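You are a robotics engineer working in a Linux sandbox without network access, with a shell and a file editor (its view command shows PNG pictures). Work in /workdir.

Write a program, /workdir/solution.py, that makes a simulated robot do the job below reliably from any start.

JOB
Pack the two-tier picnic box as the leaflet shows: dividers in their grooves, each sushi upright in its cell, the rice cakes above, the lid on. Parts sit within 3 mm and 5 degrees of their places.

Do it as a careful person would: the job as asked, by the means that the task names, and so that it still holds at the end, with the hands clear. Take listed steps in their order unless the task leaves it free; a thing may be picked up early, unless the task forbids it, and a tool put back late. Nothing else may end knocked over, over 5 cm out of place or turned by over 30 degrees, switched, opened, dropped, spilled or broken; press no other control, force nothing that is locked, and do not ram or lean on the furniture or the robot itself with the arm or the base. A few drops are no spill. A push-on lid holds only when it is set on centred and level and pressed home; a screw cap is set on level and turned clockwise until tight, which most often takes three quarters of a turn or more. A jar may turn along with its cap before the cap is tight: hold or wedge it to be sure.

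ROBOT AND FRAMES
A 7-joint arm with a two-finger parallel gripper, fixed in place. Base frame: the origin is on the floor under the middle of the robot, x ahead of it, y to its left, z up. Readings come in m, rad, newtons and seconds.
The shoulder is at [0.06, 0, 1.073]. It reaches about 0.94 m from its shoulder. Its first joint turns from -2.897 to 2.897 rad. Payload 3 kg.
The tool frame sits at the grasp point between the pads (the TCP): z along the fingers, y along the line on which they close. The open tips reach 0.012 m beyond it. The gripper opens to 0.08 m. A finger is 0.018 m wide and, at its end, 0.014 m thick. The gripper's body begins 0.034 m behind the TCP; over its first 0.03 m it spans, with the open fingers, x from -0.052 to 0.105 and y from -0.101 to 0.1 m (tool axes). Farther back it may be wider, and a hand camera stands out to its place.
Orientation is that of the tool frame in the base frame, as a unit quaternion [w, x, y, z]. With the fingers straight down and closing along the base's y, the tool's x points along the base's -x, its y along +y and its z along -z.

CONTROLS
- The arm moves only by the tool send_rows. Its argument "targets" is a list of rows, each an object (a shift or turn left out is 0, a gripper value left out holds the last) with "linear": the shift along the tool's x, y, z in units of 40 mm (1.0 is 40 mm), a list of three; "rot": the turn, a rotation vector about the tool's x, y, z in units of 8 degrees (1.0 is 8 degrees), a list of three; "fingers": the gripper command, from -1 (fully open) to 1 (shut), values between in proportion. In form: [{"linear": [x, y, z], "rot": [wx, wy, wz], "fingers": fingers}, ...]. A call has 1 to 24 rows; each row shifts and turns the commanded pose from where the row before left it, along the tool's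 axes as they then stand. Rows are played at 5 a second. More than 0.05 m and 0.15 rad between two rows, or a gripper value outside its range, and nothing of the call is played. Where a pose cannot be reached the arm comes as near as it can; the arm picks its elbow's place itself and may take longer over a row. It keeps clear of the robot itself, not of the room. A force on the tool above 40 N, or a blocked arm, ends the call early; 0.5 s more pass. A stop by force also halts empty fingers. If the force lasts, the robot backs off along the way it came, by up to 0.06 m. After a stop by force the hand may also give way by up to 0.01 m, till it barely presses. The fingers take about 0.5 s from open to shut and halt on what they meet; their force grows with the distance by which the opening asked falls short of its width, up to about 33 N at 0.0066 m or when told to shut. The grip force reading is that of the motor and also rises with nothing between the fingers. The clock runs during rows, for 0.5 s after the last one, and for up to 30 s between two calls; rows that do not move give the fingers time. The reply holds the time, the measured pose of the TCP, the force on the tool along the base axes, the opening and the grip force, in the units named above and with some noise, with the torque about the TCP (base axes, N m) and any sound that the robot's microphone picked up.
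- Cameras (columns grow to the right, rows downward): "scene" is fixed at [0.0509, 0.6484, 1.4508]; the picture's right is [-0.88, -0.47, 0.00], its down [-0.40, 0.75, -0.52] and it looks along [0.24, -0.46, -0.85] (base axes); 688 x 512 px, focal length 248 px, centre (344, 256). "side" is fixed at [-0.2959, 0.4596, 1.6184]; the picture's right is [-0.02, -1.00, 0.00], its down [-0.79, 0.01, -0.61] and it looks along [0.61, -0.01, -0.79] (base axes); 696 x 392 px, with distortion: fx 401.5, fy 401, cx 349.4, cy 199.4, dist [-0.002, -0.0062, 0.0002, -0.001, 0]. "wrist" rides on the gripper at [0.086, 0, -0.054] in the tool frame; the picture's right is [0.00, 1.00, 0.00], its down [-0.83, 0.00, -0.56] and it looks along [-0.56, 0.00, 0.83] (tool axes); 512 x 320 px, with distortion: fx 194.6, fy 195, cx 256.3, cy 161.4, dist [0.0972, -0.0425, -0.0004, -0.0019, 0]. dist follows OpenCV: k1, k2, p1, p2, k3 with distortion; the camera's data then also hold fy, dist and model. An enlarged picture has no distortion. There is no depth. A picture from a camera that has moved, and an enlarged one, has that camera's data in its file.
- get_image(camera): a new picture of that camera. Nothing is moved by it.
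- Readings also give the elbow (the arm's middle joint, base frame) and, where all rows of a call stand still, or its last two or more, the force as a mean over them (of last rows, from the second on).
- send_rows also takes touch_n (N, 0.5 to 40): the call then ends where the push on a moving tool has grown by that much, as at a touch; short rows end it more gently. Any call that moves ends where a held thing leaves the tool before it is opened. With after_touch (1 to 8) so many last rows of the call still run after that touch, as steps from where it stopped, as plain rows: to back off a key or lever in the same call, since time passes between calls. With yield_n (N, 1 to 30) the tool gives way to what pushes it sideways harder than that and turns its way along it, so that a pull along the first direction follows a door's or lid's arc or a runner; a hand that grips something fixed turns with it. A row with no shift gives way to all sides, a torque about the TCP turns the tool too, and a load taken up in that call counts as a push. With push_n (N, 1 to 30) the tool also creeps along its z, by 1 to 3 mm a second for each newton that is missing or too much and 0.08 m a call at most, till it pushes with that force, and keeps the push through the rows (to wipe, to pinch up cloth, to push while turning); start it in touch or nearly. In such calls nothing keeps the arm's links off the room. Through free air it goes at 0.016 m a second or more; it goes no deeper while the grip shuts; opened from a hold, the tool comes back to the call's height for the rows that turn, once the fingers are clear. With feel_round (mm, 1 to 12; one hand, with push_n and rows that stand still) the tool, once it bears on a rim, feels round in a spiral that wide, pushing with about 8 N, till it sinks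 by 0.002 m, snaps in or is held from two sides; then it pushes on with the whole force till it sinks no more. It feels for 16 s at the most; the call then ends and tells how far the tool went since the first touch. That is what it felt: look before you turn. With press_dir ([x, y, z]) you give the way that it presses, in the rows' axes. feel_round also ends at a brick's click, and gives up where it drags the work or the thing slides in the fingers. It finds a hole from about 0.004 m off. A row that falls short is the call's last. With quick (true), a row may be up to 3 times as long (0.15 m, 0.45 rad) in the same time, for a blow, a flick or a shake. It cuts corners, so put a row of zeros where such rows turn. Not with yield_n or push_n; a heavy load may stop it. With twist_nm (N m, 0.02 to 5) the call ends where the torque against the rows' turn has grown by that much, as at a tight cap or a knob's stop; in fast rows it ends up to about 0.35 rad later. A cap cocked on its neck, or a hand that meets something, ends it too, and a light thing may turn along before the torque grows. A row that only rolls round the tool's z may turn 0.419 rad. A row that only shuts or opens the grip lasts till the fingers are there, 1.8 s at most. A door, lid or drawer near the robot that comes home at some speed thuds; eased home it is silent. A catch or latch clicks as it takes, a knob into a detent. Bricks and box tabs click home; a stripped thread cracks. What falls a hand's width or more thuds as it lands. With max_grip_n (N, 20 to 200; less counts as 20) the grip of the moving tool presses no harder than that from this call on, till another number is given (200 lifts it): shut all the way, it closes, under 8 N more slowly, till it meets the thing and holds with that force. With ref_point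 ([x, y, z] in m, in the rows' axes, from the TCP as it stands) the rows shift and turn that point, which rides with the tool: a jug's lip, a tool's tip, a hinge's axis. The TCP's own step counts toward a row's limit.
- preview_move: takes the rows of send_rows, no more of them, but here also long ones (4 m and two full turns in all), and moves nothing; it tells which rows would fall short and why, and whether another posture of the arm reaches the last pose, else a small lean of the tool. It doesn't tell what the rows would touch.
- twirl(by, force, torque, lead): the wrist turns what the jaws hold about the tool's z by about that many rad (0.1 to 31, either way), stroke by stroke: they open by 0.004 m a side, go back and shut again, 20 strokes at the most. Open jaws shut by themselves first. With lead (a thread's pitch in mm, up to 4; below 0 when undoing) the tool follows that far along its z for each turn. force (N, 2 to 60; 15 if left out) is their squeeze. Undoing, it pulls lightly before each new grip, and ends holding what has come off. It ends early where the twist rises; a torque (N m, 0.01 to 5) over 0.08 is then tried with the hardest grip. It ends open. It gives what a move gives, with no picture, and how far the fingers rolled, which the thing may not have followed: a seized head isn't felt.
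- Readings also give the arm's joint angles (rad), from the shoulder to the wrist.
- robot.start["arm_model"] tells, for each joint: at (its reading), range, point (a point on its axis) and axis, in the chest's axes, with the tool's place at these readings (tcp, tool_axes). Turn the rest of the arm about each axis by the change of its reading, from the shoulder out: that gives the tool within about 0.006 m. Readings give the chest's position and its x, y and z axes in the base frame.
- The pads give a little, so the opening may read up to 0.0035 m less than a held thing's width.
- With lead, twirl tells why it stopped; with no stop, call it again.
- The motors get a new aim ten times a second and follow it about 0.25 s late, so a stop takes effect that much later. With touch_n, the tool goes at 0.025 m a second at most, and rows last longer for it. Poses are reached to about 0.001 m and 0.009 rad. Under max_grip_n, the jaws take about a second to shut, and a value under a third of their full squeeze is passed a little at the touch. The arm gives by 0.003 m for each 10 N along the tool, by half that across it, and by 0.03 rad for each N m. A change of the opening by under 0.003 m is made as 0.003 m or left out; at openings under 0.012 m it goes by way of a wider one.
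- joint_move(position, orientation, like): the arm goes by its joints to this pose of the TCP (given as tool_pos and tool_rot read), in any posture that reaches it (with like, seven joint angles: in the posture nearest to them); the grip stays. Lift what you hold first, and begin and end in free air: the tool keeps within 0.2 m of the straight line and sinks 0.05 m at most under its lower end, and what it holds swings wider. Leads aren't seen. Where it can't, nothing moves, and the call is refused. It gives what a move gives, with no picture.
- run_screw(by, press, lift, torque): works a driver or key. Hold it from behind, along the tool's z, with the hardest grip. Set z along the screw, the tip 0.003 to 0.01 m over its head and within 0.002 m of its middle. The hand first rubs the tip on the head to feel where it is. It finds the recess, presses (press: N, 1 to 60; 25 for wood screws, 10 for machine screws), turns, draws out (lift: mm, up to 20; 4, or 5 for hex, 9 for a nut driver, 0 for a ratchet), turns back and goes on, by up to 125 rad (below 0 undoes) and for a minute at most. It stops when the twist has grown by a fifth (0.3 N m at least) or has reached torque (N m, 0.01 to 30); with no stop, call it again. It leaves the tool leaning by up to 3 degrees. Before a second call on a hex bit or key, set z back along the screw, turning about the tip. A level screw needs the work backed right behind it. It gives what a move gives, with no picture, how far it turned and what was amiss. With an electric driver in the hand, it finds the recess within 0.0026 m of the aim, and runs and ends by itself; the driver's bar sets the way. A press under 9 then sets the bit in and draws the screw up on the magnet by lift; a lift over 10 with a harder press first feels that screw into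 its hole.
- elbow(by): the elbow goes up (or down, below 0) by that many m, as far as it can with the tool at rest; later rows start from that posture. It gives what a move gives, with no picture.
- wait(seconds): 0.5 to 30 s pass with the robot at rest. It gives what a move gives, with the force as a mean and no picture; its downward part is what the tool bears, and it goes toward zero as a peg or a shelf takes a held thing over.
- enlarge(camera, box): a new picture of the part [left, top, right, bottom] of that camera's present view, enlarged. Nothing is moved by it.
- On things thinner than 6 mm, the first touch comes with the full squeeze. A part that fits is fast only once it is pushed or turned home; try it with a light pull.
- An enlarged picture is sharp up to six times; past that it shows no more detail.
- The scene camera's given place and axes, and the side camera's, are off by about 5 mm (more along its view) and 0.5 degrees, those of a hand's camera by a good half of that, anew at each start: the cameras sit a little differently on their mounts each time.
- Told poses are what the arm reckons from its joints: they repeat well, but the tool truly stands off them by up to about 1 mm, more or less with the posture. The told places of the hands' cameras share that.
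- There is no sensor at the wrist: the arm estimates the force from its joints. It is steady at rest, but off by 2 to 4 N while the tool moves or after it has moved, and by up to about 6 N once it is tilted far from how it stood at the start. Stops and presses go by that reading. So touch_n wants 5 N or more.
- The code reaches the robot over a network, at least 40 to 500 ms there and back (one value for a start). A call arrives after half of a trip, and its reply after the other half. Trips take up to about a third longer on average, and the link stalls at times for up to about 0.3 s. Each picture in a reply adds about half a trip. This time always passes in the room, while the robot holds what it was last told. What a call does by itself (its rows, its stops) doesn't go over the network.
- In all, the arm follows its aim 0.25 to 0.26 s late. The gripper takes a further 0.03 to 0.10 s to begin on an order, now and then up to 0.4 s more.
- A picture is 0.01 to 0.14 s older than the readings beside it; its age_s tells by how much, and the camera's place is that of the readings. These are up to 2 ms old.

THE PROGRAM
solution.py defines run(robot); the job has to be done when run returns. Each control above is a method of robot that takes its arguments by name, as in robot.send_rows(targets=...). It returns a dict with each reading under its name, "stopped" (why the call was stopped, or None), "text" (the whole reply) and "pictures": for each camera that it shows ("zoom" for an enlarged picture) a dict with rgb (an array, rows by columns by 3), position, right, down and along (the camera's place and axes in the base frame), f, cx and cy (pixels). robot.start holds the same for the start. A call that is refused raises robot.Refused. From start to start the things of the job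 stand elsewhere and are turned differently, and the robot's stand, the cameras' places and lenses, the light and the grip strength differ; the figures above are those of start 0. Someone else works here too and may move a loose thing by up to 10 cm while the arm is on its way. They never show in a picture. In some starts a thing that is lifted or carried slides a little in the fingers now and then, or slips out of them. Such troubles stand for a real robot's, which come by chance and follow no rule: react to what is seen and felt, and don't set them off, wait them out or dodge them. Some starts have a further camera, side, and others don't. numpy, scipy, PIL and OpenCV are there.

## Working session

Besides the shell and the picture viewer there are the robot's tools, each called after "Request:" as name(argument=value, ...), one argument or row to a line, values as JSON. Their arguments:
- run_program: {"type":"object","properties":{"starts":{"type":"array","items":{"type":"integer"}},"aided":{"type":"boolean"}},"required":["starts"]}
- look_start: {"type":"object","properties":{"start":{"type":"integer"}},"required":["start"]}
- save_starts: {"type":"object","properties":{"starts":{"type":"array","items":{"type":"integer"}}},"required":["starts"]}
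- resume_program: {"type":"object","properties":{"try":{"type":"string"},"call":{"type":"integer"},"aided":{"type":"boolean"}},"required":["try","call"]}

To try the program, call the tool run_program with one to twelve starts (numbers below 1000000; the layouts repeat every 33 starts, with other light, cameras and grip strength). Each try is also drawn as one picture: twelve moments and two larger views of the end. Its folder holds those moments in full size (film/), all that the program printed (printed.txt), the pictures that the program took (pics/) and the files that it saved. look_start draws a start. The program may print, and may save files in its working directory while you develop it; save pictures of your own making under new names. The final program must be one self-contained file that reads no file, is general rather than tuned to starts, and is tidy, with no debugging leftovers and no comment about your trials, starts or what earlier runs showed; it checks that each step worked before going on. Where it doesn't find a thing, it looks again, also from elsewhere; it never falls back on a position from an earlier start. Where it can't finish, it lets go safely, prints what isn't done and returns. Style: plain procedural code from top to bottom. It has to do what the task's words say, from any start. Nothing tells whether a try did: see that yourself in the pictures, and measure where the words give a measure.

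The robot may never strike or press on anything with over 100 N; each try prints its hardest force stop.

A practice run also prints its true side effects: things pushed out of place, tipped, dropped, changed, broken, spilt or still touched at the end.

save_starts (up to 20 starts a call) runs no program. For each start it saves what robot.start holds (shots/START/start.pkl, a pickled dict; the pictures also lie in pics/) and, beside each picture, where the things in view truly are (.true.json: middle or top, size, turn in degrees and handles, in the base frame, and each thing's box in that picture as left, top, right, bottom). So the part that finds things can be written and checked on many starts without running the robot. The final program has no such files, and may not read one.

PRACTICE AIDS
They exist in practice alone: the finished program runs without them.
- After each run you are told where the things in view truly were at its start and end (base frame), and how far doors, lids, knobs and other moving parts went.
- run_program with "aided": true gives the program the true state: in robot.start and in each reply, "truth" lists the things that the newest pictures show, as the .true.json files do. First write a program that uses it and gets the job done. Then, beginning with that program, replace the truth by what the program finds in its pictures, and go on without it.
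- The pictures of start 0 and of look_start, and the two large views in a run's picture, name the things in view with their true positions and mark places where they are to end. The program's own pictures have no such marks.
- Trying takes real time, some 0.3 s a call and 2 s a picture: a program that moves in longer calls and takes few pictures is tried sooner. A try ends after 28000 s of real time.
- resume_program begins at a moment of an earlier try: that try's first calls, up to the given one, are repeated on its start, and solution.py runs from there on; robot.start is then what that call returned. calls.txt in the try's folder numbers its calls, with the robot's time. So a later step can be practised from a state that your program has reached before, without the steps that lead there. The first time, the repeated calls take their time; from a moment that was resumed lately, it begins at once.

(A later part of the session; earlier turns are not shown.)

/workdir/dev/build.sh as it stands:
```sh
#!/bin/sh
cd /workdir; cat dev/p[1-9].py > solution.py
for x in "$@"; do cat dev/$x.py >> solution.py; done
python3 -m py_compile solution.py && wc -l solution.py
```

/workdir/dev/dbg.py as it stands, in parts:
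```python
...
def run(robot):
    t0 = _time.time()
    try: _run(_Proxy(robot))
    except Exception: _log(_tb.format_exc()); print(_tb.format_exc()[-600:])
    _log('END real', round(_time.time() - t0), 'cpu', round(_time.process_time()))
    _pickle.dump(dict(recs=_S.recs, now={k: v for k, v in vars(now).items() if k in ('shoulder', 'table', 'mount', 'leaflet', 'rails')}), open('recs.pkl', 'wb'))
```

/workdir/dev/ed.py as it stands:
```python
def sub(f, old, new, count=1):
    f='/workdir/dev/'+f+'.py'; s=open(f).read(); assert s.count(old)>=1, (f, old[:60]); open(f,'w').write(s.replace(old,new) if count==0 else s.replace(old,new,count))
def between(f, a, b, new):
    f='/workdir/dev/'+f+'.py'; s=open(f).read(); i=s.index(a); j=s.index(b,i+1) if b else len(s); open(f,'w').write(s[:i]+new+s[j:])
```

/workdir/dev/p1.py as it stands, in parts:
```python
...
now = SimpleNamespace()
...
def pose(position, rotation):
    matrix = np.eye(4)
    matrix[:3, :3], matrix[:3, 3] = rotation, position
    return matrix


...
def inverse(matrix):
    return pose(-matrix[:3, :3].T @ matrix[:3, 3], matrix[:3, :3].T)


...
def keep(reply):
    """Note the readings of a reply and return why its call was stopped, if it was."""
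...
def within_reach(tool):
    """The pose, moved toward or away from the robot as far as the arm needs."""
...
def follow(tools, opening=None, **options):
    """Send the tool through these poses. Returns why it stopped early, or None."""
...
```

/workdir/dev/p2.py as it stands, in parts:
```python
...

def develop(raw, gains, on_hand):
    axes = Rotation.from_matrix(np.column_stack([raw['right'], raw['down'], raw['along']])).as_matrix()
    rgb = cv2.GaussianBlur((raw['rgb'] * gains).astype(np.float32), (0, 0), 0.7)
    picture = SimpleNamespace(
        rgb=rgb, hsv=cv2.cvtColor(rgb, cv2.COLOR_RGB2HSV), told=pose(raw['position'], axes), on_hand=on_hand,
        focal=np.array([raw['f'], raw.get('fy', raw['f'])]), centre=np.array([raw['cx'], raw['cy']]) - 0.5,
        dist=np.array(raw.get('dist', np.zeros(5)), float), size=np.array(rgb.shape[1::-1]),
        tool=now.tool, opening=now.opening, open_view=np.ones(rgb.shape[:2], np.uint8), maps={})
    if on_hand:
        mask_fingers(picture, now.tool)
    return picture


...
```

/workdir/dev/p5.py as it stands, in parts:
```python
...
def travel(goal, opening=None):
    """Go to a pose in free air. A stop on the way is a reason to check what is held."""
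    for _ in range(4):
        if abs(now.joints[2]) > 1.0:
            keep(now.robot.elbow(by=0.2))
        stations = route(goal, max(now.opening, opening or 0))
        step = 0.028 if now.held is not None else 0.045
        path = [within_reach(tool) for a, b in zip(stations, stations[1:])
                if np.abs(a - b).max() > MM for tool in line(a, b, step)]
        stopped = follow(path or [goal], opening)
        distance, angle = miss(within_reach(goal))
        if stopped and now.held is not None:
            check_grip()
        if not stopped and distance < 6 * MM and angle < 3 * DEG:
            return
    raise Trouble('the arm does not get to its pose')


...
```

Request:
run_program(
  starts=[0,2,3,5,6,8,12,16],
  aided=true,
)

```text
start 0: the program ran to its end; ended at 7 s after 4 calls; force stops 0; side effects: none; picture: runs/014_start0/film.png
truly, at the start (base frame, m): lower tier middle [0.548, 0.477, 0.767], turned -45.0 degrees; upper tier middle [0.839, 0.325, 0.765], turned -132.0 degrees; picnic box lid middle [0.431, 0.695, 0.754], turned -51.0 degrees; long notched divider middle [0.462, 0.392, 0.756], turned -45.0 degrees; long notched divider middle [0.443, 0.372, 0.756], turned -45.0 degrees; short notched divider middle [0.423, 0.352, 0.756], turned -45.0 degrees; short notched divider middle [0.403, 0.332, 0.756], turned -45.0 degrees; plain divider middle [0.383, 0.313, 0.756], turned -45.0 degrees; salmon sushi middle [0.247, 0.744, 0.754], turned 139.0 degrees; salmon sushi middle [0.061, 0.641, 0.754], turned 1.0 degrees; tuna sushi middle [0.163, 0.491, 0.754], turned -77.0 degrees; tuna sushi middle [0.217, 0.459, 0.754], turned -59.0 degrees; egg sushi middle [0.224, 0.537, 0.764], turned -61.0 degrees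; egg sushi middle [0.284, 0.557, 0.764], turned 5.0 degrees; cucumber roll middle [0.238, 0.817, 0.753], turned -75.0 degrees; cucumber roll middle [0.121, 0.552, 0.753], turned -130.0 degrees
truly, at the end (base frame, m): lower tier middle [0.548, 0.477, 0.767], turned -45.0 degrees; upper tier middle [0.839, 0.325, 0.765], turned -132.0 degrees; picnic box lid middle [0.431, 0.695, 0.754], turned -51.0 degrees; long notched divider middle [0.462, 0.392, 0.756], turned -45.0 degrees; long notched divider middle [0.443, 0.372, 0.756], turned -45.0 degrees; short notched divider middle [0.423, 0.352, 0.756], turned -45.0 degrees; short notched divider middle [0.403, 0.332, 0.756], turned -45.0 degrees; plain divider middle [0.383, 0.313, 0.756], turned -45.0 degrees; salmon sushi middle [0.247, 0.744, 0.754], turned 139.0 degrees; salmon sushi middle [0.061, 0.641, 0.754], turned 1.0 degrees; tuna sushi middle [0.163, 0.491, 0.754], turned -77.0 degrees; tuna sushi middle [0.217, 0.459, 0.754], turned -59.0 degrees; egg sushi middle [0.224, 0.537, 0.764], turned -61.0 degrees; egg sushi middle [0.284, 0.557, 0.764], turned 5.0 degrees; cucumber roll middle [0.238, 0.817, 0.753], turned -75.0 degrees; cucumber roll middle [0.121, 0.552, 0.753], turned -130.0 degrees
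 == 2 and spot_leaflet(now.views) is not None)
    ~~~~~~~~~~^^^^^^^^^^^^^^^^^^^^^^^^^^^^^^^^^^^^^^^^^^^^^^^^^^^^^^^^^^^^^^^^^^^^^^^^^^^^^^^^^^^^^^^^^^^^^^^^^^
  File "solution.py", line 1089, in look_round
    now.views.append(look())
                     ~~~~^^
  File "solution.py", line 1000, in look
    picture = take(None if thing is None else apply(thing.place, hull(thing.kind, margin)))
  File "solution.py", line 345, in take
    keep(reply)
    ~~~~^^^^^^^
  File "solution.py", line 103, in keep
    w, x, y, z = reply['tool_rot']
                 ~~~~~^^^^^^^^^^^^
KeyError: 'tool_rot'

start 2: the program ran to its end; ended at 6 s after 4 calls; force stops 0; side effects: none; picture: runs/014_start2/film.png
truly, at the start (base frame, m): lower tier middle [0.664, 0.496, 0.767], turned -46.0 degrees; upper tier middle [0.866, 0.295, 0.765], turned 41.0 degrees; picnic box lid middle [0.469, 0.657, 0.754], turned -33.0 degrees; long notched divider middle [0.569, 0.356, 0.756], turned -45.0 degrees; long notched divider middle [0.549, 0.337, 0.756], turned -45.0 degrees; short notched divider middle [0.529, 0.317, 0.756], turned -45.0 degrees; short notched divider middle [0.509, 0.297, 0.756], turned -45.0 degrees; plain divider middle [0.489, 0.277, 0.756], turned -45.0 degrees; salmon sushi middle [0.221, 0.541, 0.758], turned 75.0 degrees; salmon sushi middle [0.432, 0.474, 0.764], turned -161.0 degrees; tuna sushi middle [0.175, 0.617, 0.754], turned 145.0 degrees; tuna sushi middle [0.635, 0.351, 0.756], turned 79.0 degrees; egg sushi middle [0.321, 0.398, 0.754], turned -116.0 degrees; egg sushi middle [0.399, 0.413, 0.764], turned 165.0 degrees; cucumber roll middle [0.234, 0.76, 0.753], turned -53.0 degrees; cucumber roll middle [0.345, 0.515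, 0.763], turned -36.0 degrees
truly, at the end (base frame, m): lower tier middle [0.664, 0.496, 0.767], turned -46.0 degrees; upper tier middle [0.866, 0.295, 0.765], turned 41.0 degrees; picnic box lid middle [0.469, 0.657, 0.754], turned -33.0 degrees; long notched divider middle [0.569, 0.356, 0.756], turned -45.0 degrees; long notched divider middle [0.549, 0.337, 0.756], turned -45.0 degrees; short notched divider middle [0.529, 0.317, 0.756], turned -45.0 degrees; short notched divider middle [0.509, 0.297, 0.756], turned -45.0 degrees; plain divider middle [0.489, 0.277, 0.756], turned -45.0 degrees; salmon sushi middle [0.221, 0.541, 0.758], turned 75.0 degrees; salmon sushi middle [0.432, 0.474, 0.764], turned -161.0 degrees; tuna sushi middle [0.175, 0.617, 0.754], turned 145.0 degrees; tuna sushi middle [0.635, 0.351, 0.756], turned 79.0 degrees; egg sushi middle [0.321, 0.398, 0.754], turned -116.0 degrees; egg sushi middle [0.399, 0.413, 0.764], turned 165.0 degrees; cucumber roll middle [0.234, 0.76, 0.753], turned -53.0 degrees; cucumber roll middle [0.345, 0.515, 0.763], turned -36.0 degrees
 == 2 and spot_leaflet(now.views) is not None)
    ~~~~~~~~~~^^^^^^^^^^^^^^^^^^^^^^^^^^^^^^^^^^^^^^^^^^^^^^^^^^^^^^^^^^^^^^^^^^^^^^^^^^^^^^^^^^^^^^^^^^^^^^^^^^
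  File "solution.py", line 1089, in look_round
    now.views.append(look())
                     ~~~~^^
  File "solution.py", line 1000, in look
    picture = take(None if thing is None else apply(thing.place, hull(thing.kind, margin)))
  File "solution.py", line 345, in take
    keep(reply)
    ~~~~^^^^^^^
  File "solution.py", line 103, in keep
    w, x, y, z = reply['tool_rot']
                 ~~~~~^^^^^^^^^^^^
KeyError: 'tool_rot'

start 3: the program ran to its end; ended at 7 s after 4 calls; force stops 0; side effects: none; picture: runs/014_start3/film.png
truly, at the start (base frame, m): lower tier middle [0.644, 0.361, 0.767], turned -150.0 degrees; upper tier middle [0.863, 0.152, 0.765], turned 71.0 degrees; picnic box lid middle [0.453, 0.594, 0.754], turned -43.0 degrees; long notched divider middle [0.498, 0.286, 0.756], turned -45.0 degrees; long notched divider middle [0.478, 0.266, 0.756], turned -45.0 degrees; short notched divider middle [0.458, 0.246, 0.756], turned -45.0 degrees; short notched divider middle [0.438, 0.226, 0.756], turned -45.0 degrees; plain divider middle [0.419, 0.206, 0.756], turned -45.0 degrees; salmon sushi middle [0.225, 0.448, 0.764], turned 69.0 degrees; salmon sushi middle [0.143, 0.431, 0.754], turned -42.0 degrees; tuna sushi middle [0.276, 0.664, 0.754], turned 76.0 degrees; tuna sushi middle [0.344, 0.392, 0.764], turned 136.0 degrees; egg sushi middle [0.109, 0.521, 0.754], turned 50.0 degrees; egg sushi middle [0.306, 0.304, 0.754], turned -118.0 degrees; cucumber roll middle [0.173, 0.588, 0.753], turned -148.0 degrees; cucumber roll middle [0.195, 0.364, 0.753], turned 92.0 degrees
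truly, at the end (base frame, m): lower tier middle [0.644, 0.361, 0.767], turned -150.0 degrees; upper tier middle [0.863, 0.152, 0.765], turned 71.0 degrees; picnic box lid middle [0.453, 0.594, 0.754], turned -43.0 degrees; long notched divider middle [0.498, 0.286, 0.756], turned -45.0 degrees; long notched divider middle [0.478, 0.266, 0.756], turned -45.0 degrees; short notched divider middle [0.458, 0.246, 0.756], turned -45.0 degrees; short notched divider middle [0.438, 0.226, 0.756], turned -45.0 degrees; plain divider middle [0.419, 0.206, 0.756], turned -45.0 degrees; salmon sushi middle [0.225, 0.448, 0.764], turned 69.0 degrees; salmon sushi middle [0.143, 0.431, 0.754], turned -42.0 degrees; tuna sushi middle [0.276, 0.664, 0.754], turned 76.0 degrees; tuna sushi middle [0.344, 0.392, 0.764], turned 136.0 degrees; egg sushi middle [0.109, 0.521, 0.754], turned 50.0 degrees; egg sushi middle [0.306, 0.304, 0.754], turned -118.0 degrees; cucumber roll middle [0.173, 0.588, 0.753], turned -148.0 degrees; cucumber roll middle [0.195, 0.364, 0.753], turned 92.0 degrees
 == 2 and spot_leaflet(now.views) is not None)
    ~~~~~~~~~~^^^^^^^^^^^^^^^^^^^^^^^^^^^^^^^^^^^^^^^^^^^^^^^^^^^^^^^^^^^^^^^^^^^^^^^^^^^^^^^^^^^^^^^^^^^^^^^^^^
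  File "solution.py", line 1089, in look_round
    now.views.append(look())
                     ~~~~^^
  File "solution.py", line 1000, in look
    picture = take(None if thing is None else apply(thing.place, hull(thing.kind, margin)))
  File "solution.py", line 345, in take
    keep(reply)
    ~~~~^^^^^^^
  File "solution.py", line 103, in keep
    w, x, y, z = reply['tool_rot']
                 ~~~~~^^^^^^^^^^^^
KeyError: 'tool_rot'

start 5: the program ran to its end; ended at 6 s after 4 calls; force stops 0; side effects: none; picture: runs/014_start5/film.png
truly, at the start (base frame, m): lower tier middle [0.568, 0.377, 0.767], turned -140.0 degrees; upper tier middle [0.835, 0.193, 0.765], turned 69.0 degrees; picnic box lid middle [0.364, 0.567, 0.754], turned -41.0 degrees; long notched divider middle [0.427, 0.286, 0.756], turned -45.0 degrees; long notched divider middle [0.407, 0.266, 0.756], turned -45.0 degrees; short notched divider middle [0.388, 0.246, 0.756], turned -45.0 degrees; short notched divider middle [0.368, 0.226, 0.756], turned -45.0 degrees; plain divider middle [0.348, 0.206, 0.756], turned -45.0 degrees; salmon sushi middle [0.068, 0.699, 0.754], turned -22.0 degrees; salmon sushi middle [0.233, 0.361, 0.764], turned 120.0 degrees; tuna sushi middle [0.23, 0.462, 0.764], turned -79.0 degrees; tuna sushi middle [0.49, 0.487, 0.756], turned -41.0 degrees; egg sushi middle [0.145, 0.381, 0.754], turned -106.0 degrees; egg sushi middle [0.038, 0.637, 0.754], turned 148.0 degrees; cucumber roll middle [0.161, 0.501, 0.763], turned 163.0 degrees; cucumber roll middle [0.12, 0.454, 0.763], turned -83.0 degrees
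truly, at the end (base frame, m): lower tier middle [0.568, 0.377, 0.767], turned -140.0 degrees; upper tier middle [0.835, 0.193, 0.765], turned 69.0 degrees; picnic box lid middle [0.364, 0.567, 0.754], turned -41.0 degrees; long notched divider middle [0.427, 0.286, 0.756], turned -45.0 degrees; long notched divider middle [0.407, 0.266, 0.756], turned -45.0 degrees; short notched divider middle [0.388, 0.246, 0.756], turned -45.0 degrees; short notched divider middle [0.368, 0.226, 0.756], turned -45.0 degrees; plain divider middle [0.348, 0.206, 0.756], turned -45.0 degrees; salmon sushi middle [0.068, 0.699, 0.754], turned -22.0 degrees; salmon sushi middle [0.233, 0.361, 0.764], turned 120.0 degrees; tuna sushi middle [0.23, 0.462, 0.764], turned -79.0 degrees; tuna sushi middle [0.49, 0.487, 0.756], turned -41.0 degrees; egg sushi middle [0.145, 0.381, 0.754], turned -106.0 degrees; egg sushi middle [0.038, 0.637, 0.754], turned 148.0 degrees; cucumber roll middle [0.161, 0.501, 0.763], turned 163.0 degrees; cucumber roll middle [0.12, 0.454, 0.763], turned -83.0 degrees
 == 2 and spot_leaflet(now.views) is not None)
    ~~~~~~~~~~^^^^^^^^^^^^^^^^^^^^^^^^^^^^^^^^^^^^^^^^^^^^^^^^^^^^^^^^^^^^^^^^^^^^^^^^^^^^^^^^^^^^^^^^^^^^^^^^^^
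  File "solution.py", line 1089, in look_round
    now.views.append(look())
                     ~~~~^^
  File "solution.py", line 1000, in look
    picture = take(None if thing is None else apply(thing.place, hull(thing.kind, margin)))
  File "solution.py", line 345, in take
    keep(reply)
    ~~~~^^^^^^^
  File "solution.py", line 103, in keep
    w, x, y, z = reply['tool_rot']
                 ~~~~~^^^^^^^^^^^^
KeyError: 'tool_rot'

start 6: the program ran to its end; ended at 6 s after 4 calls; force stops 0; side effects: none; picture: runs/014_start6/film.png
truly, at the start (base frame, m): lower tier middle [0.643, 0.528, 0.767], turned 42.0 degrees; upper tier middle [0.778, 0.361, 0.765], turned -137.0 degrees; picnic box lid middle [0.456, 0.679, 0.754], turned -46.0 degrees; long notched divider middle [0.533, 0.392, 0.756], turned -45.0 degrees; long notched divider middle [0.513, 0.372, 0.756], turned -45.0 degrees; short notched divider middle [0.494, 0.352, 0.756], turned -45.0 degrees; short notched divider middle [0.474, 0.332, 0.756], turned -45.0 degrees; plain divider middle [0.454, 0.313, 0.756], turned -45.0 degrees; salmon sushi middle [0.286, 0.64, 0.764], turned -163.0 degrees; salmon sushi middle [0.199, 0.534, 0.754], turned 75.0 degrees; tuna sushi middle [0.349, 0.562, 0.764], turned -109.0 degrees; tuna sushi middle [0.402, 0.465, 0.764], turned 0.0 degrees; egg sushi middle [0.134, 0.652, 0.754], turned 31.0 degrees; egg sushi middle [0.369, 0.812, 0.754], turned -77.0 degrees; cucumber roll middle [0.357, 0.405, 0.759], turned 14.0 degrees; cucumber roll middle [0.253, 0.795, 0.753], turned 109.0 degrees
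truly, at the end (base frame, m): lower tier middle [0.643, 0.528, 0.767], turned 42.0 degrees; upper tier middle [0.778, 0.361, 0.765], turned -137.0 degrees; picnic box lid middle [0.456, 0.679, 0.754], turned -46.0 degrees; long notched divider middle [0.533, 0.392, 0.756], turned -45.0 degrees; long notched divider middle [0.513, 0.372, 0.756], turned -45.0 degrees; short notched divider middle [0.494, 0.352, 0.756], turned -45.0 degrees; short notched divider middle [0.474, 0.332, 0.756], turned -45.0 degrees; plain divider middle [0.454, 0.313, 0.756], turned -45.0 degrees; salmon sushi middle [0.286, 0.64, 0.764], turned -163.0 degrees; salmon sushi middle [0.199, 0.534, 0.754], turned 75.0 degrees; tuna sushi middle [0.349, 0.562, 0.764], turned -109.0 degrees; tuna sushi middle [0.402, 0.465, 0.764], turned 0.0 degrees; egg sushi middle [0.134, 0.652, 0.754], turned 31.0 degrees; egg sushi middle [0.369, 0.812, 0.754], turned -77.0 degrees; cucumber roll middle [0.357, 0.405, 0.759], turned 14.0 degrees; cucumber roll middle [0.253, 0.795, 0.753], turned 109.0 degrees
 == 2 and spot_leaflet(now.views) is not None)
    ~~~~~~~~~~^^^^^^^^^^^^^^^^^^^^^^^^^^^^^^^^^^^^^^^^^^^^^^^^^^^^^^^^^^^^^^^^^^^^^^^^^^^^^^^^^^^^^^^^^^^^^^^^^^
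  File "solution.py", line 1089, in look_round
    now.views.append(look())
                     ~~~~^^
  File "solution.py", line 1000, in look
    picture = take(None if thing is None else apply(thing.place, hull(thing.kind, margin)))
  File "solution.py", line 345, in take
    keep(reply)
    ~~~~^^^^^^^
  File "solution.py", line 103, in keep
    w, x, y, z = reply['tool_rot']
                 ~~~~~^^^^^^^^^^^^
KeyError: 'tool_rot'

start 8: the program ran to its end; ended at 8 s after 4 calls; force stops 0; side effects: none; picture: runs/014_start8/film.png
truly, at the start (base frame, m): lower tier middle [0.689, 0.407, 0.767], turned -45.0 degrees; upper tier middle [0.908, 0.241, 0.765], turned 147.0 degrees; picnic box lid middle [0.569, 0.59, 0.754], turned 48.0 degrees; long notched divider middle [0.604, 0.321, 0.756], turned -45.0 degrees; long notched divider middle [0.584, 0.301, 0.756], turned -45.0 degrees; short notched divider middle [0.564, 0.281, 0.756], turned -45.0 degrees; short notched divider middle [0.544, 0.262, 0.756], turned -45.0 degrees; plain divider middle [0.525, 0.242, 0.756], turned -45.0 degrees; salmon sushi middle [0.514, 0.751, 0.754], turned 93.0 degrees; salmon sushi middle [0.386, 0.557, 0.764], turned -159.0 degrees; tuna sushi middle [0.215, 0.583, 0.754], turned 6.0 degrees; tuna sushi middle [0.482, 0.377, 0.764], turned 49.0 degrees; egg sushi middle [0.514, 0.424, 0.764], turned -165.0 degrees; egg sushi middle [0.413, 0.414, 0.764], turned 25.0 degrees; cucumber roll middle [0.399, 0.327, 0.753], turned 61.0 degrees; cucumber roll middle [0.302, 0.571, 0.763], turned -76.0 degrees
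truly, at the end (base frame, m): lower tier middle [0.689, 0.407, 0.767], turned -45.0 degrees; upper tier middle [0.908, 0.241, 0.765], turned 147.0 degrees; picnic box lid middle [0.569, 0.59, 0.754], turned 48.0 degrees; long notched divider middle [0.604, 0.321, 0.756], turned -45.0 degrees; long notched divider middle [0.584, 0.301, 0.756], turned -45.0 degrees; short notched divider middle [0.564, 0.281, 0.756], turned -45.0 degrees; short notched divider middle [0.544, 0.262, 0.756], turned -45.0 degrees; plain divider middle [0.525, 0.242, 0.756], turned -45.0 degrees; salmon sushi middle [0.514, 0.751, 0.754], turned 93.0 degrees; salmon sushi middle [0.386, 0.557, 0.764], turned -159.0 degrees; tuna sushi middle [0.215, 0.583, 0.754], turned 6.0 degrees; tuna sushi middle [0.482, 0.377, 0.764], turned 49.0 degrees; egg sushi middle [0.514, 0.424, 0.764], turned -165.0 degrees; egg sushi middle [0.413, 0.414, 0.764], turned 25.0 degrees; cucumber roll middle [0.399, 0.327, 0.753], turned 61.0 degrees; cucumber roll middle [0.302, 0.571, 0.763], turned -76.0 degrees
 == 2 and spot_leaflet(now.views) is not None)
    ~~~~~~~~~~^^^^^^^^^^^^^^^^^^^^^^^^^^^^^^^^^^^^^^^^^^^^^^^^^^^^^^^^^^^^^^^^^^^^^^^^^^^^^^^^^^^^^^^^^^^^^^^^^^
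  File "solution.py", line 1089, in look_round
    now.views.append(look())
                     ~~~~^^
  File "solution.py", line 1000, in look
    picture = take(None if thing is None else apply(thing.place, hull(thing.kind, margin)))
  File "solution.py", line 345, in take
    keep(reply)
    ~~~~^^^^^^^
  File "solution.py", line 103, in keep
    w, x, y, z = reply['tool_rot']
                 ~~~~~^^^^^^^^^^^^
KeyError: 'tool_rot'

start 12: the program ran to its end; ended at 8 s after 4 calls; force stops 0; side effects: none; picture: runs/014_start12/film.png
truly, at the start (base frame, m): lower tier middle [0.649, 0.415, 0.767], turned -128.0 degrees; upper tier middle [0.853, 0.231, 0.765], turned -25.0 degrees; picnic box lid middle [0.425, 0.629, 0.754], turned 40.0 degrees; long notched divider middle [0.533, 0.321, 0.756], turned -45.0 degrees; long notched divider middle [0.513, 0.301, 0.756], turned -45.0 degrees; short notched divider middle [0.494, 0.281, 0.756], turned -45.0 degrees; short notched divider middle [0.474, 0.262, 0.756], turned -45.0 degrees; plain divider middle [0.454, 0.242, 0.756], turned -45.0 degrees; salmon sushi middle [0.189, 0.579, 0.758], turned 43.0 degrees; salmon sushi middle [0.171, 0.484, 0.754], turned 117.0 degrees; tuna sushi middle [0.15, 0.616, 0.754], turned 165.0 degrees; tuna sushi middle [0.533, 0.519, 0.754], turned -54.0 degrees; egg sushi middle [0.349, 0.762, 0.754], turned -165.0 degrees; egg sushi middle [0.367, 0.346, 0.764], turned -170.0 degrees; cucumber roll middle [0.332, 0.416, 0.763], turned -101.0 degrees; cucumber roll middle [0.256, 0.46, 0.763], turned 84.0 degrees
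truly, at the end (base frame, m): lower tier middle [0.649, 0.415, 0.767], turned -128.0 degrees; upper tier middle [0.853, 0.231, 0.765], turned -25.0 degrees; picnic box lid middle [0.425, 0.629, 0.754], turned 40.0 degrees; long notched divider middle [0.533, 0.321, 0.756], turned -45.0 degrees; long notched divider middle [0.513, 0.301, 0.756], turned -45.0 degrees; short notched divider middle [0.494, 0.281, 0.756], turned -45.0 degrees; short notched divider middle [0.474, 0.262, 0.756], turned -45.0 degrees; plain divider middle [0.454, 0.242, 0.756], turned -45.0 degrees; salmon sushi middle [0.189, 0.579, 0.758], turned 43.0 degrees; salmon sushi middle [0.171, 0.484, 0.754], turned 117.0 degrees; tuna sushi middle [0.15, 0.616, 0.754], turned 165.0 degrees; tuna sushi middle [0.533, 0.519, 0.754], turned -54.0 degrees; egg sushi middle [0.349, 0.762, 0.754], turned -165.0 degrees; egg sushi middle [0.367, 0.346, 0.764], turned -170.0 degrees; cucumber roll middle [0.332, 0.416, 0.763], turned -101.0 degrees; cucumber roll middle [0.256, 0.46, 0.763], turned 84.0 degrees
 == 2 and spot_leaflet(now.views) is not None)
    ~~~~~~~~~~^^^^^^^^^^^^^^^^^^^^^^^^^^^^^^^^^^^^^^^^^^^^^^^^^^^^^^^^^^^^^^^^^^^^^^^^^^^^^^^^^^^^^^^^^^^^^^^^^^
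  File "solution.py", line 1089, in look_round
    now.views.append(look())
                     ~~~~^^
  File "solution.py", line 1000, in look
    picture = take(None if thing is None else apply(thing.place, hull(thing.kind, margin)))
  File "solution.py", line 345, in take
    keep(reply)
    ~~~~^^^^^^^
  File "solution.py", line 103, in keep
    w, x, y, z = reply['tool_rot']
                 ~~~~~^^^^^^^^^^^^
KeyError: 'tool_rot'

start 16: the program ran to its end; ended at 7 s after 4 calls; force stops 0; side effects: none; picture: runs/014_start16/film.png
truly, at the start (base frame, m): lower tier middle [0.654, 0.442, 0.767], turned -45.0 degrees; upper tier middle [0.87, 0.279, 0.765], turned -39.0 degrees; picnic box lid middle [0.512, 0.629, 0.754], turned 33.0 degrees; long notched divider middle [0.569, 0.356, 0.756], turned -45.0 degrees; long notched divider middle [0.549, 0.336, 0.756], turned -45.0 degrees; short notched divider middle [0.529, 0.317, 0.756], turned -45.0 degrees; short notched divider middle [0.509, 0.297, 0.756], turned -45.0 degrees; plain divider middle [0.489, 0.277, 0.756], turned -45.0 degrees; salmon sushi middle [0.177, 0.63, 0.756], turned -155.0 degrees; salmon sushi middle [0.329, 0.394, 0.754], turned -41.0 degrees; tuna sushi middle [0.189, 0.677, 0.754], turned -64.0 degrees; tuna sushi middle [0.306, 0.603, 0.764], turned -27.0 degrees; egg sushi middle [0.318, 0.741, 0.754], turned 178.0 degrees; egg sushi middle [0.295, 0.453, 0.754], turned -145.0 degrees; cucumber roll middle [0.399, 0.362, 0.759], turned 17.0 degrees; cucumber roll middle [0.248, 0.715, 0.753], turned -10.0 degrees
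truly, at the end (base frame, m): lower tier middle [0.654, 0.442, 0.767], turned -45.0 degrees; upper tier middle [0.87, 0.279, 0.765], turned -39.0 degrees; picnic box lid middle [0.512, 0.629, 0.754], turned 33.0 degrees; long notched divider middle [0.569, 0.356, 0.756], turned -45.0 degrees; long notched divider middle [0.549, 0.336, 0.756], turned -45.0 degrees; short notched divider middle [0.529, 0.317, 0.756], turned -45.0 degrees; short notched divider middle [0.509, 0.297, 0.756], turned -45.0 degrees; plain divider middle [0.489, 0.277, 0.756], turned -45.0 degrees; salmon sushi middle [0.177, 0.63, 0.756], turned -155.0 degrees; salmon sushi middle [0.329, 0.394, 0.754], turned -41.0 degrees; tuna sushi middle [0.189, 0.677, 0.754], turned -64.0 degrees; tuna sushi middle [0.306, 0.603, 0.764], turned -27.0 degrees; egg sushi middle [0.318, 0.741, 0.754], turned 178.0 degrees; egg sushi middle [0.295, 0.453, 0.754], turned -145.0 degrees; cucumber roll middle [0.399, 0.362, 0.759], turned 17.0 degrees; cucumber roll middle [0.248, 0.715, 0.753], turned -10.0 degrees
 == 2 and spot_leaflet(now.views) is not None)
    ~~~~~~~~~~^^^^^^^^^^^^^^^^^^^^^^^^^^^^^^^^^^^^^^^^^^^^^^^^^^^^^^^^^^^^^^^^^^^^^^^^^^^^^^^^^^^^^^^^^^^^^^^^^^
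  File "solution.py", line 1089, in look_round
    now.views.append(look())
                     ~~~~^^
  File "solution.py", line 1000, in look
    picture = take(None if thing is None else apply(thing.place, hull(thing.kind, margin)))
  File "solution.py", line 345, in take
    keep(reply)
    ~~~~^^^^^^^
  File "solution.py", line 103, in keep
    w, x, y, z = reply['tool_rot']
                 ~~~~~^^^^^^^^^^^^
KeyError: 'tool_rot'
```

```bash
cd /workdir && cat > tmp/e3.py <<'EOF'
import sys; sys.path.insert(0,'/workdir/dev')
from ed import *
sub('p2',"""    keep(reply)
    return develop(reply['pictures']['zoom' if box else 'wrist'], now.gains, True)
""","""    raw = reply['pictures']['zoom' if box else 'wrist']
    now.tool = told_pose(raw) @ inverse(now.mount)
    return develop(raw, now.gains, True)
""")
sub('p2',"""def develop(raw, gains, on_hand):
    axes = Rotation.from_matrix(np.column_stack([raw['right'], raw['down'], raw['along']])).as_matrix()
""","""def told_pose(raw):
    axes = np.column_stack([raw['right'], raw['down'], raw['along']])
    return pose(raw['position'], Rotation.from_matrix(axes).as_matrix())


def develop(raw, gains, on_hand):
""")
sub('p2',"told=pose(raw['position'], axes)","told=told_pose(raw)")
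sub('p5',"stopped = follow(path or [goal], opening)","stopped = follow(path + [within_reach(goal)], opening)")
sub('dbg',"print(_tb.format_exc()[-600:])","print(_tb.format_exc()[-120:])")
EOF
python3 tmp/e3.py && dev/build.sh dbg
```

```text
1789 solution.py
```

Request:
run_program(
  starts=[2,16],
  aided=true,
)

```text
start 2: the program ran to its end; ended at 659 s after 449 calls; force stops 0; side effects: none; picture: runs/015_start2/film.png
truly, at the start (base frame, m): lower tier middle [0.664, 0.496, 0.767], turned -46.0 degrees; upper tier middle [0.866, 0.295, 0.765], turned 41.0 degrees; picnic box lid middle [0.469, 0.657, 0.754], turned -33.0 degrees; long notched divider middle [0.569, 0.356, 0.756], turned -45.0 degrees; long notched divider middle [0.549, 0.337, 0.756], turned -45.0 degrees; short notched divider middle [0.529, 0.317, 0.756], turned -45.0 degrees; short notched divider middle [0.509, 0.297, 0.756], turned -45.0 degrees; plain divider middle [0.489, 0.277, 0.756], turned -45.0 degrees; salmon sushi middle [0.221, 0.541, 0.758], turned 75.0 degrees; salmon sushi middle [0.432, 0.474, 0.764], turned -161.0 degrees; tuna sushi middle [0.175, 0.617, 0.754], turned 145.0 degrees; tuna sushi middle [0.635, 0.351, 0.756], turned 79.0 degrees; egg sushi middle [0.321, 0.398, 0.754], turned -116.0 degrees; egg sushi middle [0.399, 0.413, 0.764], turned 165.0 degrees; cucumber roll middle [0.234, 0.76, 0.753], turned -53.0 degrees; cucumber roll middle [0.345, 0.515, 0.763], turned -36.0 degrees
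truly, at the end (base frame, m): lower tier middle [0.645, 0.475, 0.767], turned -44.0 degrees; upper tier middle [0.866, 0.295, 0.765], turned 41.0 degrees; picnic box lid middle [0.469, 0.657, 0.754], turned -33.0 degrees; long notched divider middle [0.627, 0.456, 0.762], turned -44.0 degrees; long notched divider middle [0.663, 0.493, 0.762], turned 136.0 degrees; short notched divider middle [0.667, 0.454, 0.762], turned 46.0 degrees; short notched divider middle [0.624, 0.495, 0.762], turned 46.0 degrees; plain divider middle [0.489, 0.277, 0.756], turned -45.0 degrees; salmon sushi middle [0.623, 0.557, 0.764], turned -69.0 degrees; salmon sushi middle [0.654, 0.552, 0.768], turned 70.0 degrees; tuna sushi middle [0.566, 0.479, 0.764], turned 157.0 degrees; tuna sushi middle [0.725, 0.472, 0.764], turned 59.0 degrees; egg sushi middle [0.321, 0.398, 0.754], turned -116.0 degrees; egg sushi middle [0.399, 0.413, 0.764], turned 165.0 degrees; cucumber roll middle [0.234, 0.76, 0.753], turned -53.0 degrees; cucumber roll middle [0.345, 0.515, 0.763], turned -36.0 degrees
Trying again: the lower piece is not in the fingers.
Trying again: the salmon piece is not in the fingers.
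Trying again: the salmon piece is not where it was.
Trying again: no salmon piece is to be seen.
Trying again: no salmon piece is to be seen.
Trying again: no salmon piece is to be seen.
Trying again: no salmon piece is to be seen.
Stopped: no salmon piece is to be seen. Not packed: salmon, plum, cucumber, cucumber, egg, egg, upper, plain, pink, pink, green, green, lid.

start 16: the program ran to its end; ended at 617 s after 366 calls; force stops 0; side effects: none; picture: runs/015_start16/film.png
truly, at the start (base frame, m): lower tier middle [0.654, 0.442, 0.767], turned -45.0 degrees; upper tier middle [0.87, 0.279, 0.765], turned -39.0 degrees; picnic box lid middle [0.512, 0.629, 0.754], turned 33.0 degrees; long notched divider middle [0.569, 0.356, 0.756], turned -45.0 degrees; long notched divider middle [0.549, 0.336, 0.756], turned -45.0 degrees; short notched divider middle [0.529, 0.317, 0.756], turned -45.0 degrees; short notched divider middle [0.509, 0.297, 0.756], turned -45.0 degrees; plain divider middle [0.489, 0.277, 0.756], turned -45.0 degrees; salmon sushi middle [0.177, 0.63, 0.756], turned -155.0 degrees; salmon sushi middle [0.329, 0.394, 0.754], turned -41.0 degrees; tuna sushi middle [0.189, 0.677, 0.754], turned -64.0 degrees; tuna sushi middle [0.306, 0.603, 0.764], turned -27.0 degrees; egg sushi middle [0.318, 0.741, 0.754], turned 178.0 degrees; egg sushi middle [0.295, 0.453, 0.754], turned -145.0 degrees; cucumber roll middle [0.399, 0.362, 0.759], turned 17.0 degrees; cucumber roll middle [0.248, 0.715, 0.753], turned -10.0 degrees
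truly, at the end (base frame, m): lower tier middle [0.651, 0.441, 0.767], turned -46.0 degrees; upper tier middle [0.87, 0.279, 0.765], turned -39.0 degrees; picnic box lid middle [0.512, 0.629, 0.754], turned 33.0 degrees; long notched divider middle [0.633, 0.424, 0.762], turned -46.0 degrees; long notched divider middle [0.67, 0.459, 0.762], turned -46.0 degrees; short notched divider middle [0.672, 0.42, 0.762], turned 44.0 degrees; short notched divider middle [0.631, 0.463, 0.762], turned 44.0 degrees; plain divider middle [0.489, 0.277, 0.756], turned -45.0 degrees; salmon sushi middle [0.25, 0.503, 0.756], turned 139.0 degrees; salmon sushi middle [0.659, 0.523, 0.766], turned -127.0 degrees; tuna sushi middle [0.732, 0.433, 0.764], turned -106.0 degrees; tuna sushi middle [0.572, 0.449, 0.764], turned -5.0 degrees; egg sushi middle [0.318, 0.741, 0.754], turned 178.0 degrees; egg sushi middle [0.295, 0.453, 0.754], turned -145.0 degrees; cucumber roll middle [0.391, 0.362, 0.759], turned 26.0 degrees; cucumber roll middle [0.248, 0.715, 0.753], turned -10.0 degrees
Trying again: the salmon piece is not in the fingers.
Trying again: the fingers meet something beside the salmon piece.
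Trying again: the fingers meet something beside the salmon piece.
Trying again: the fingers meet something beside the salmon piece.
Trying again: the fingers meet something beside the salmon piece.
Stopped: the fingers meet something beside the salmon piece. Not packed: salmon, salmon, plum, cucumber, cucumber, egg, egg, upper, plain, pink, pink, green, green, lid.
```

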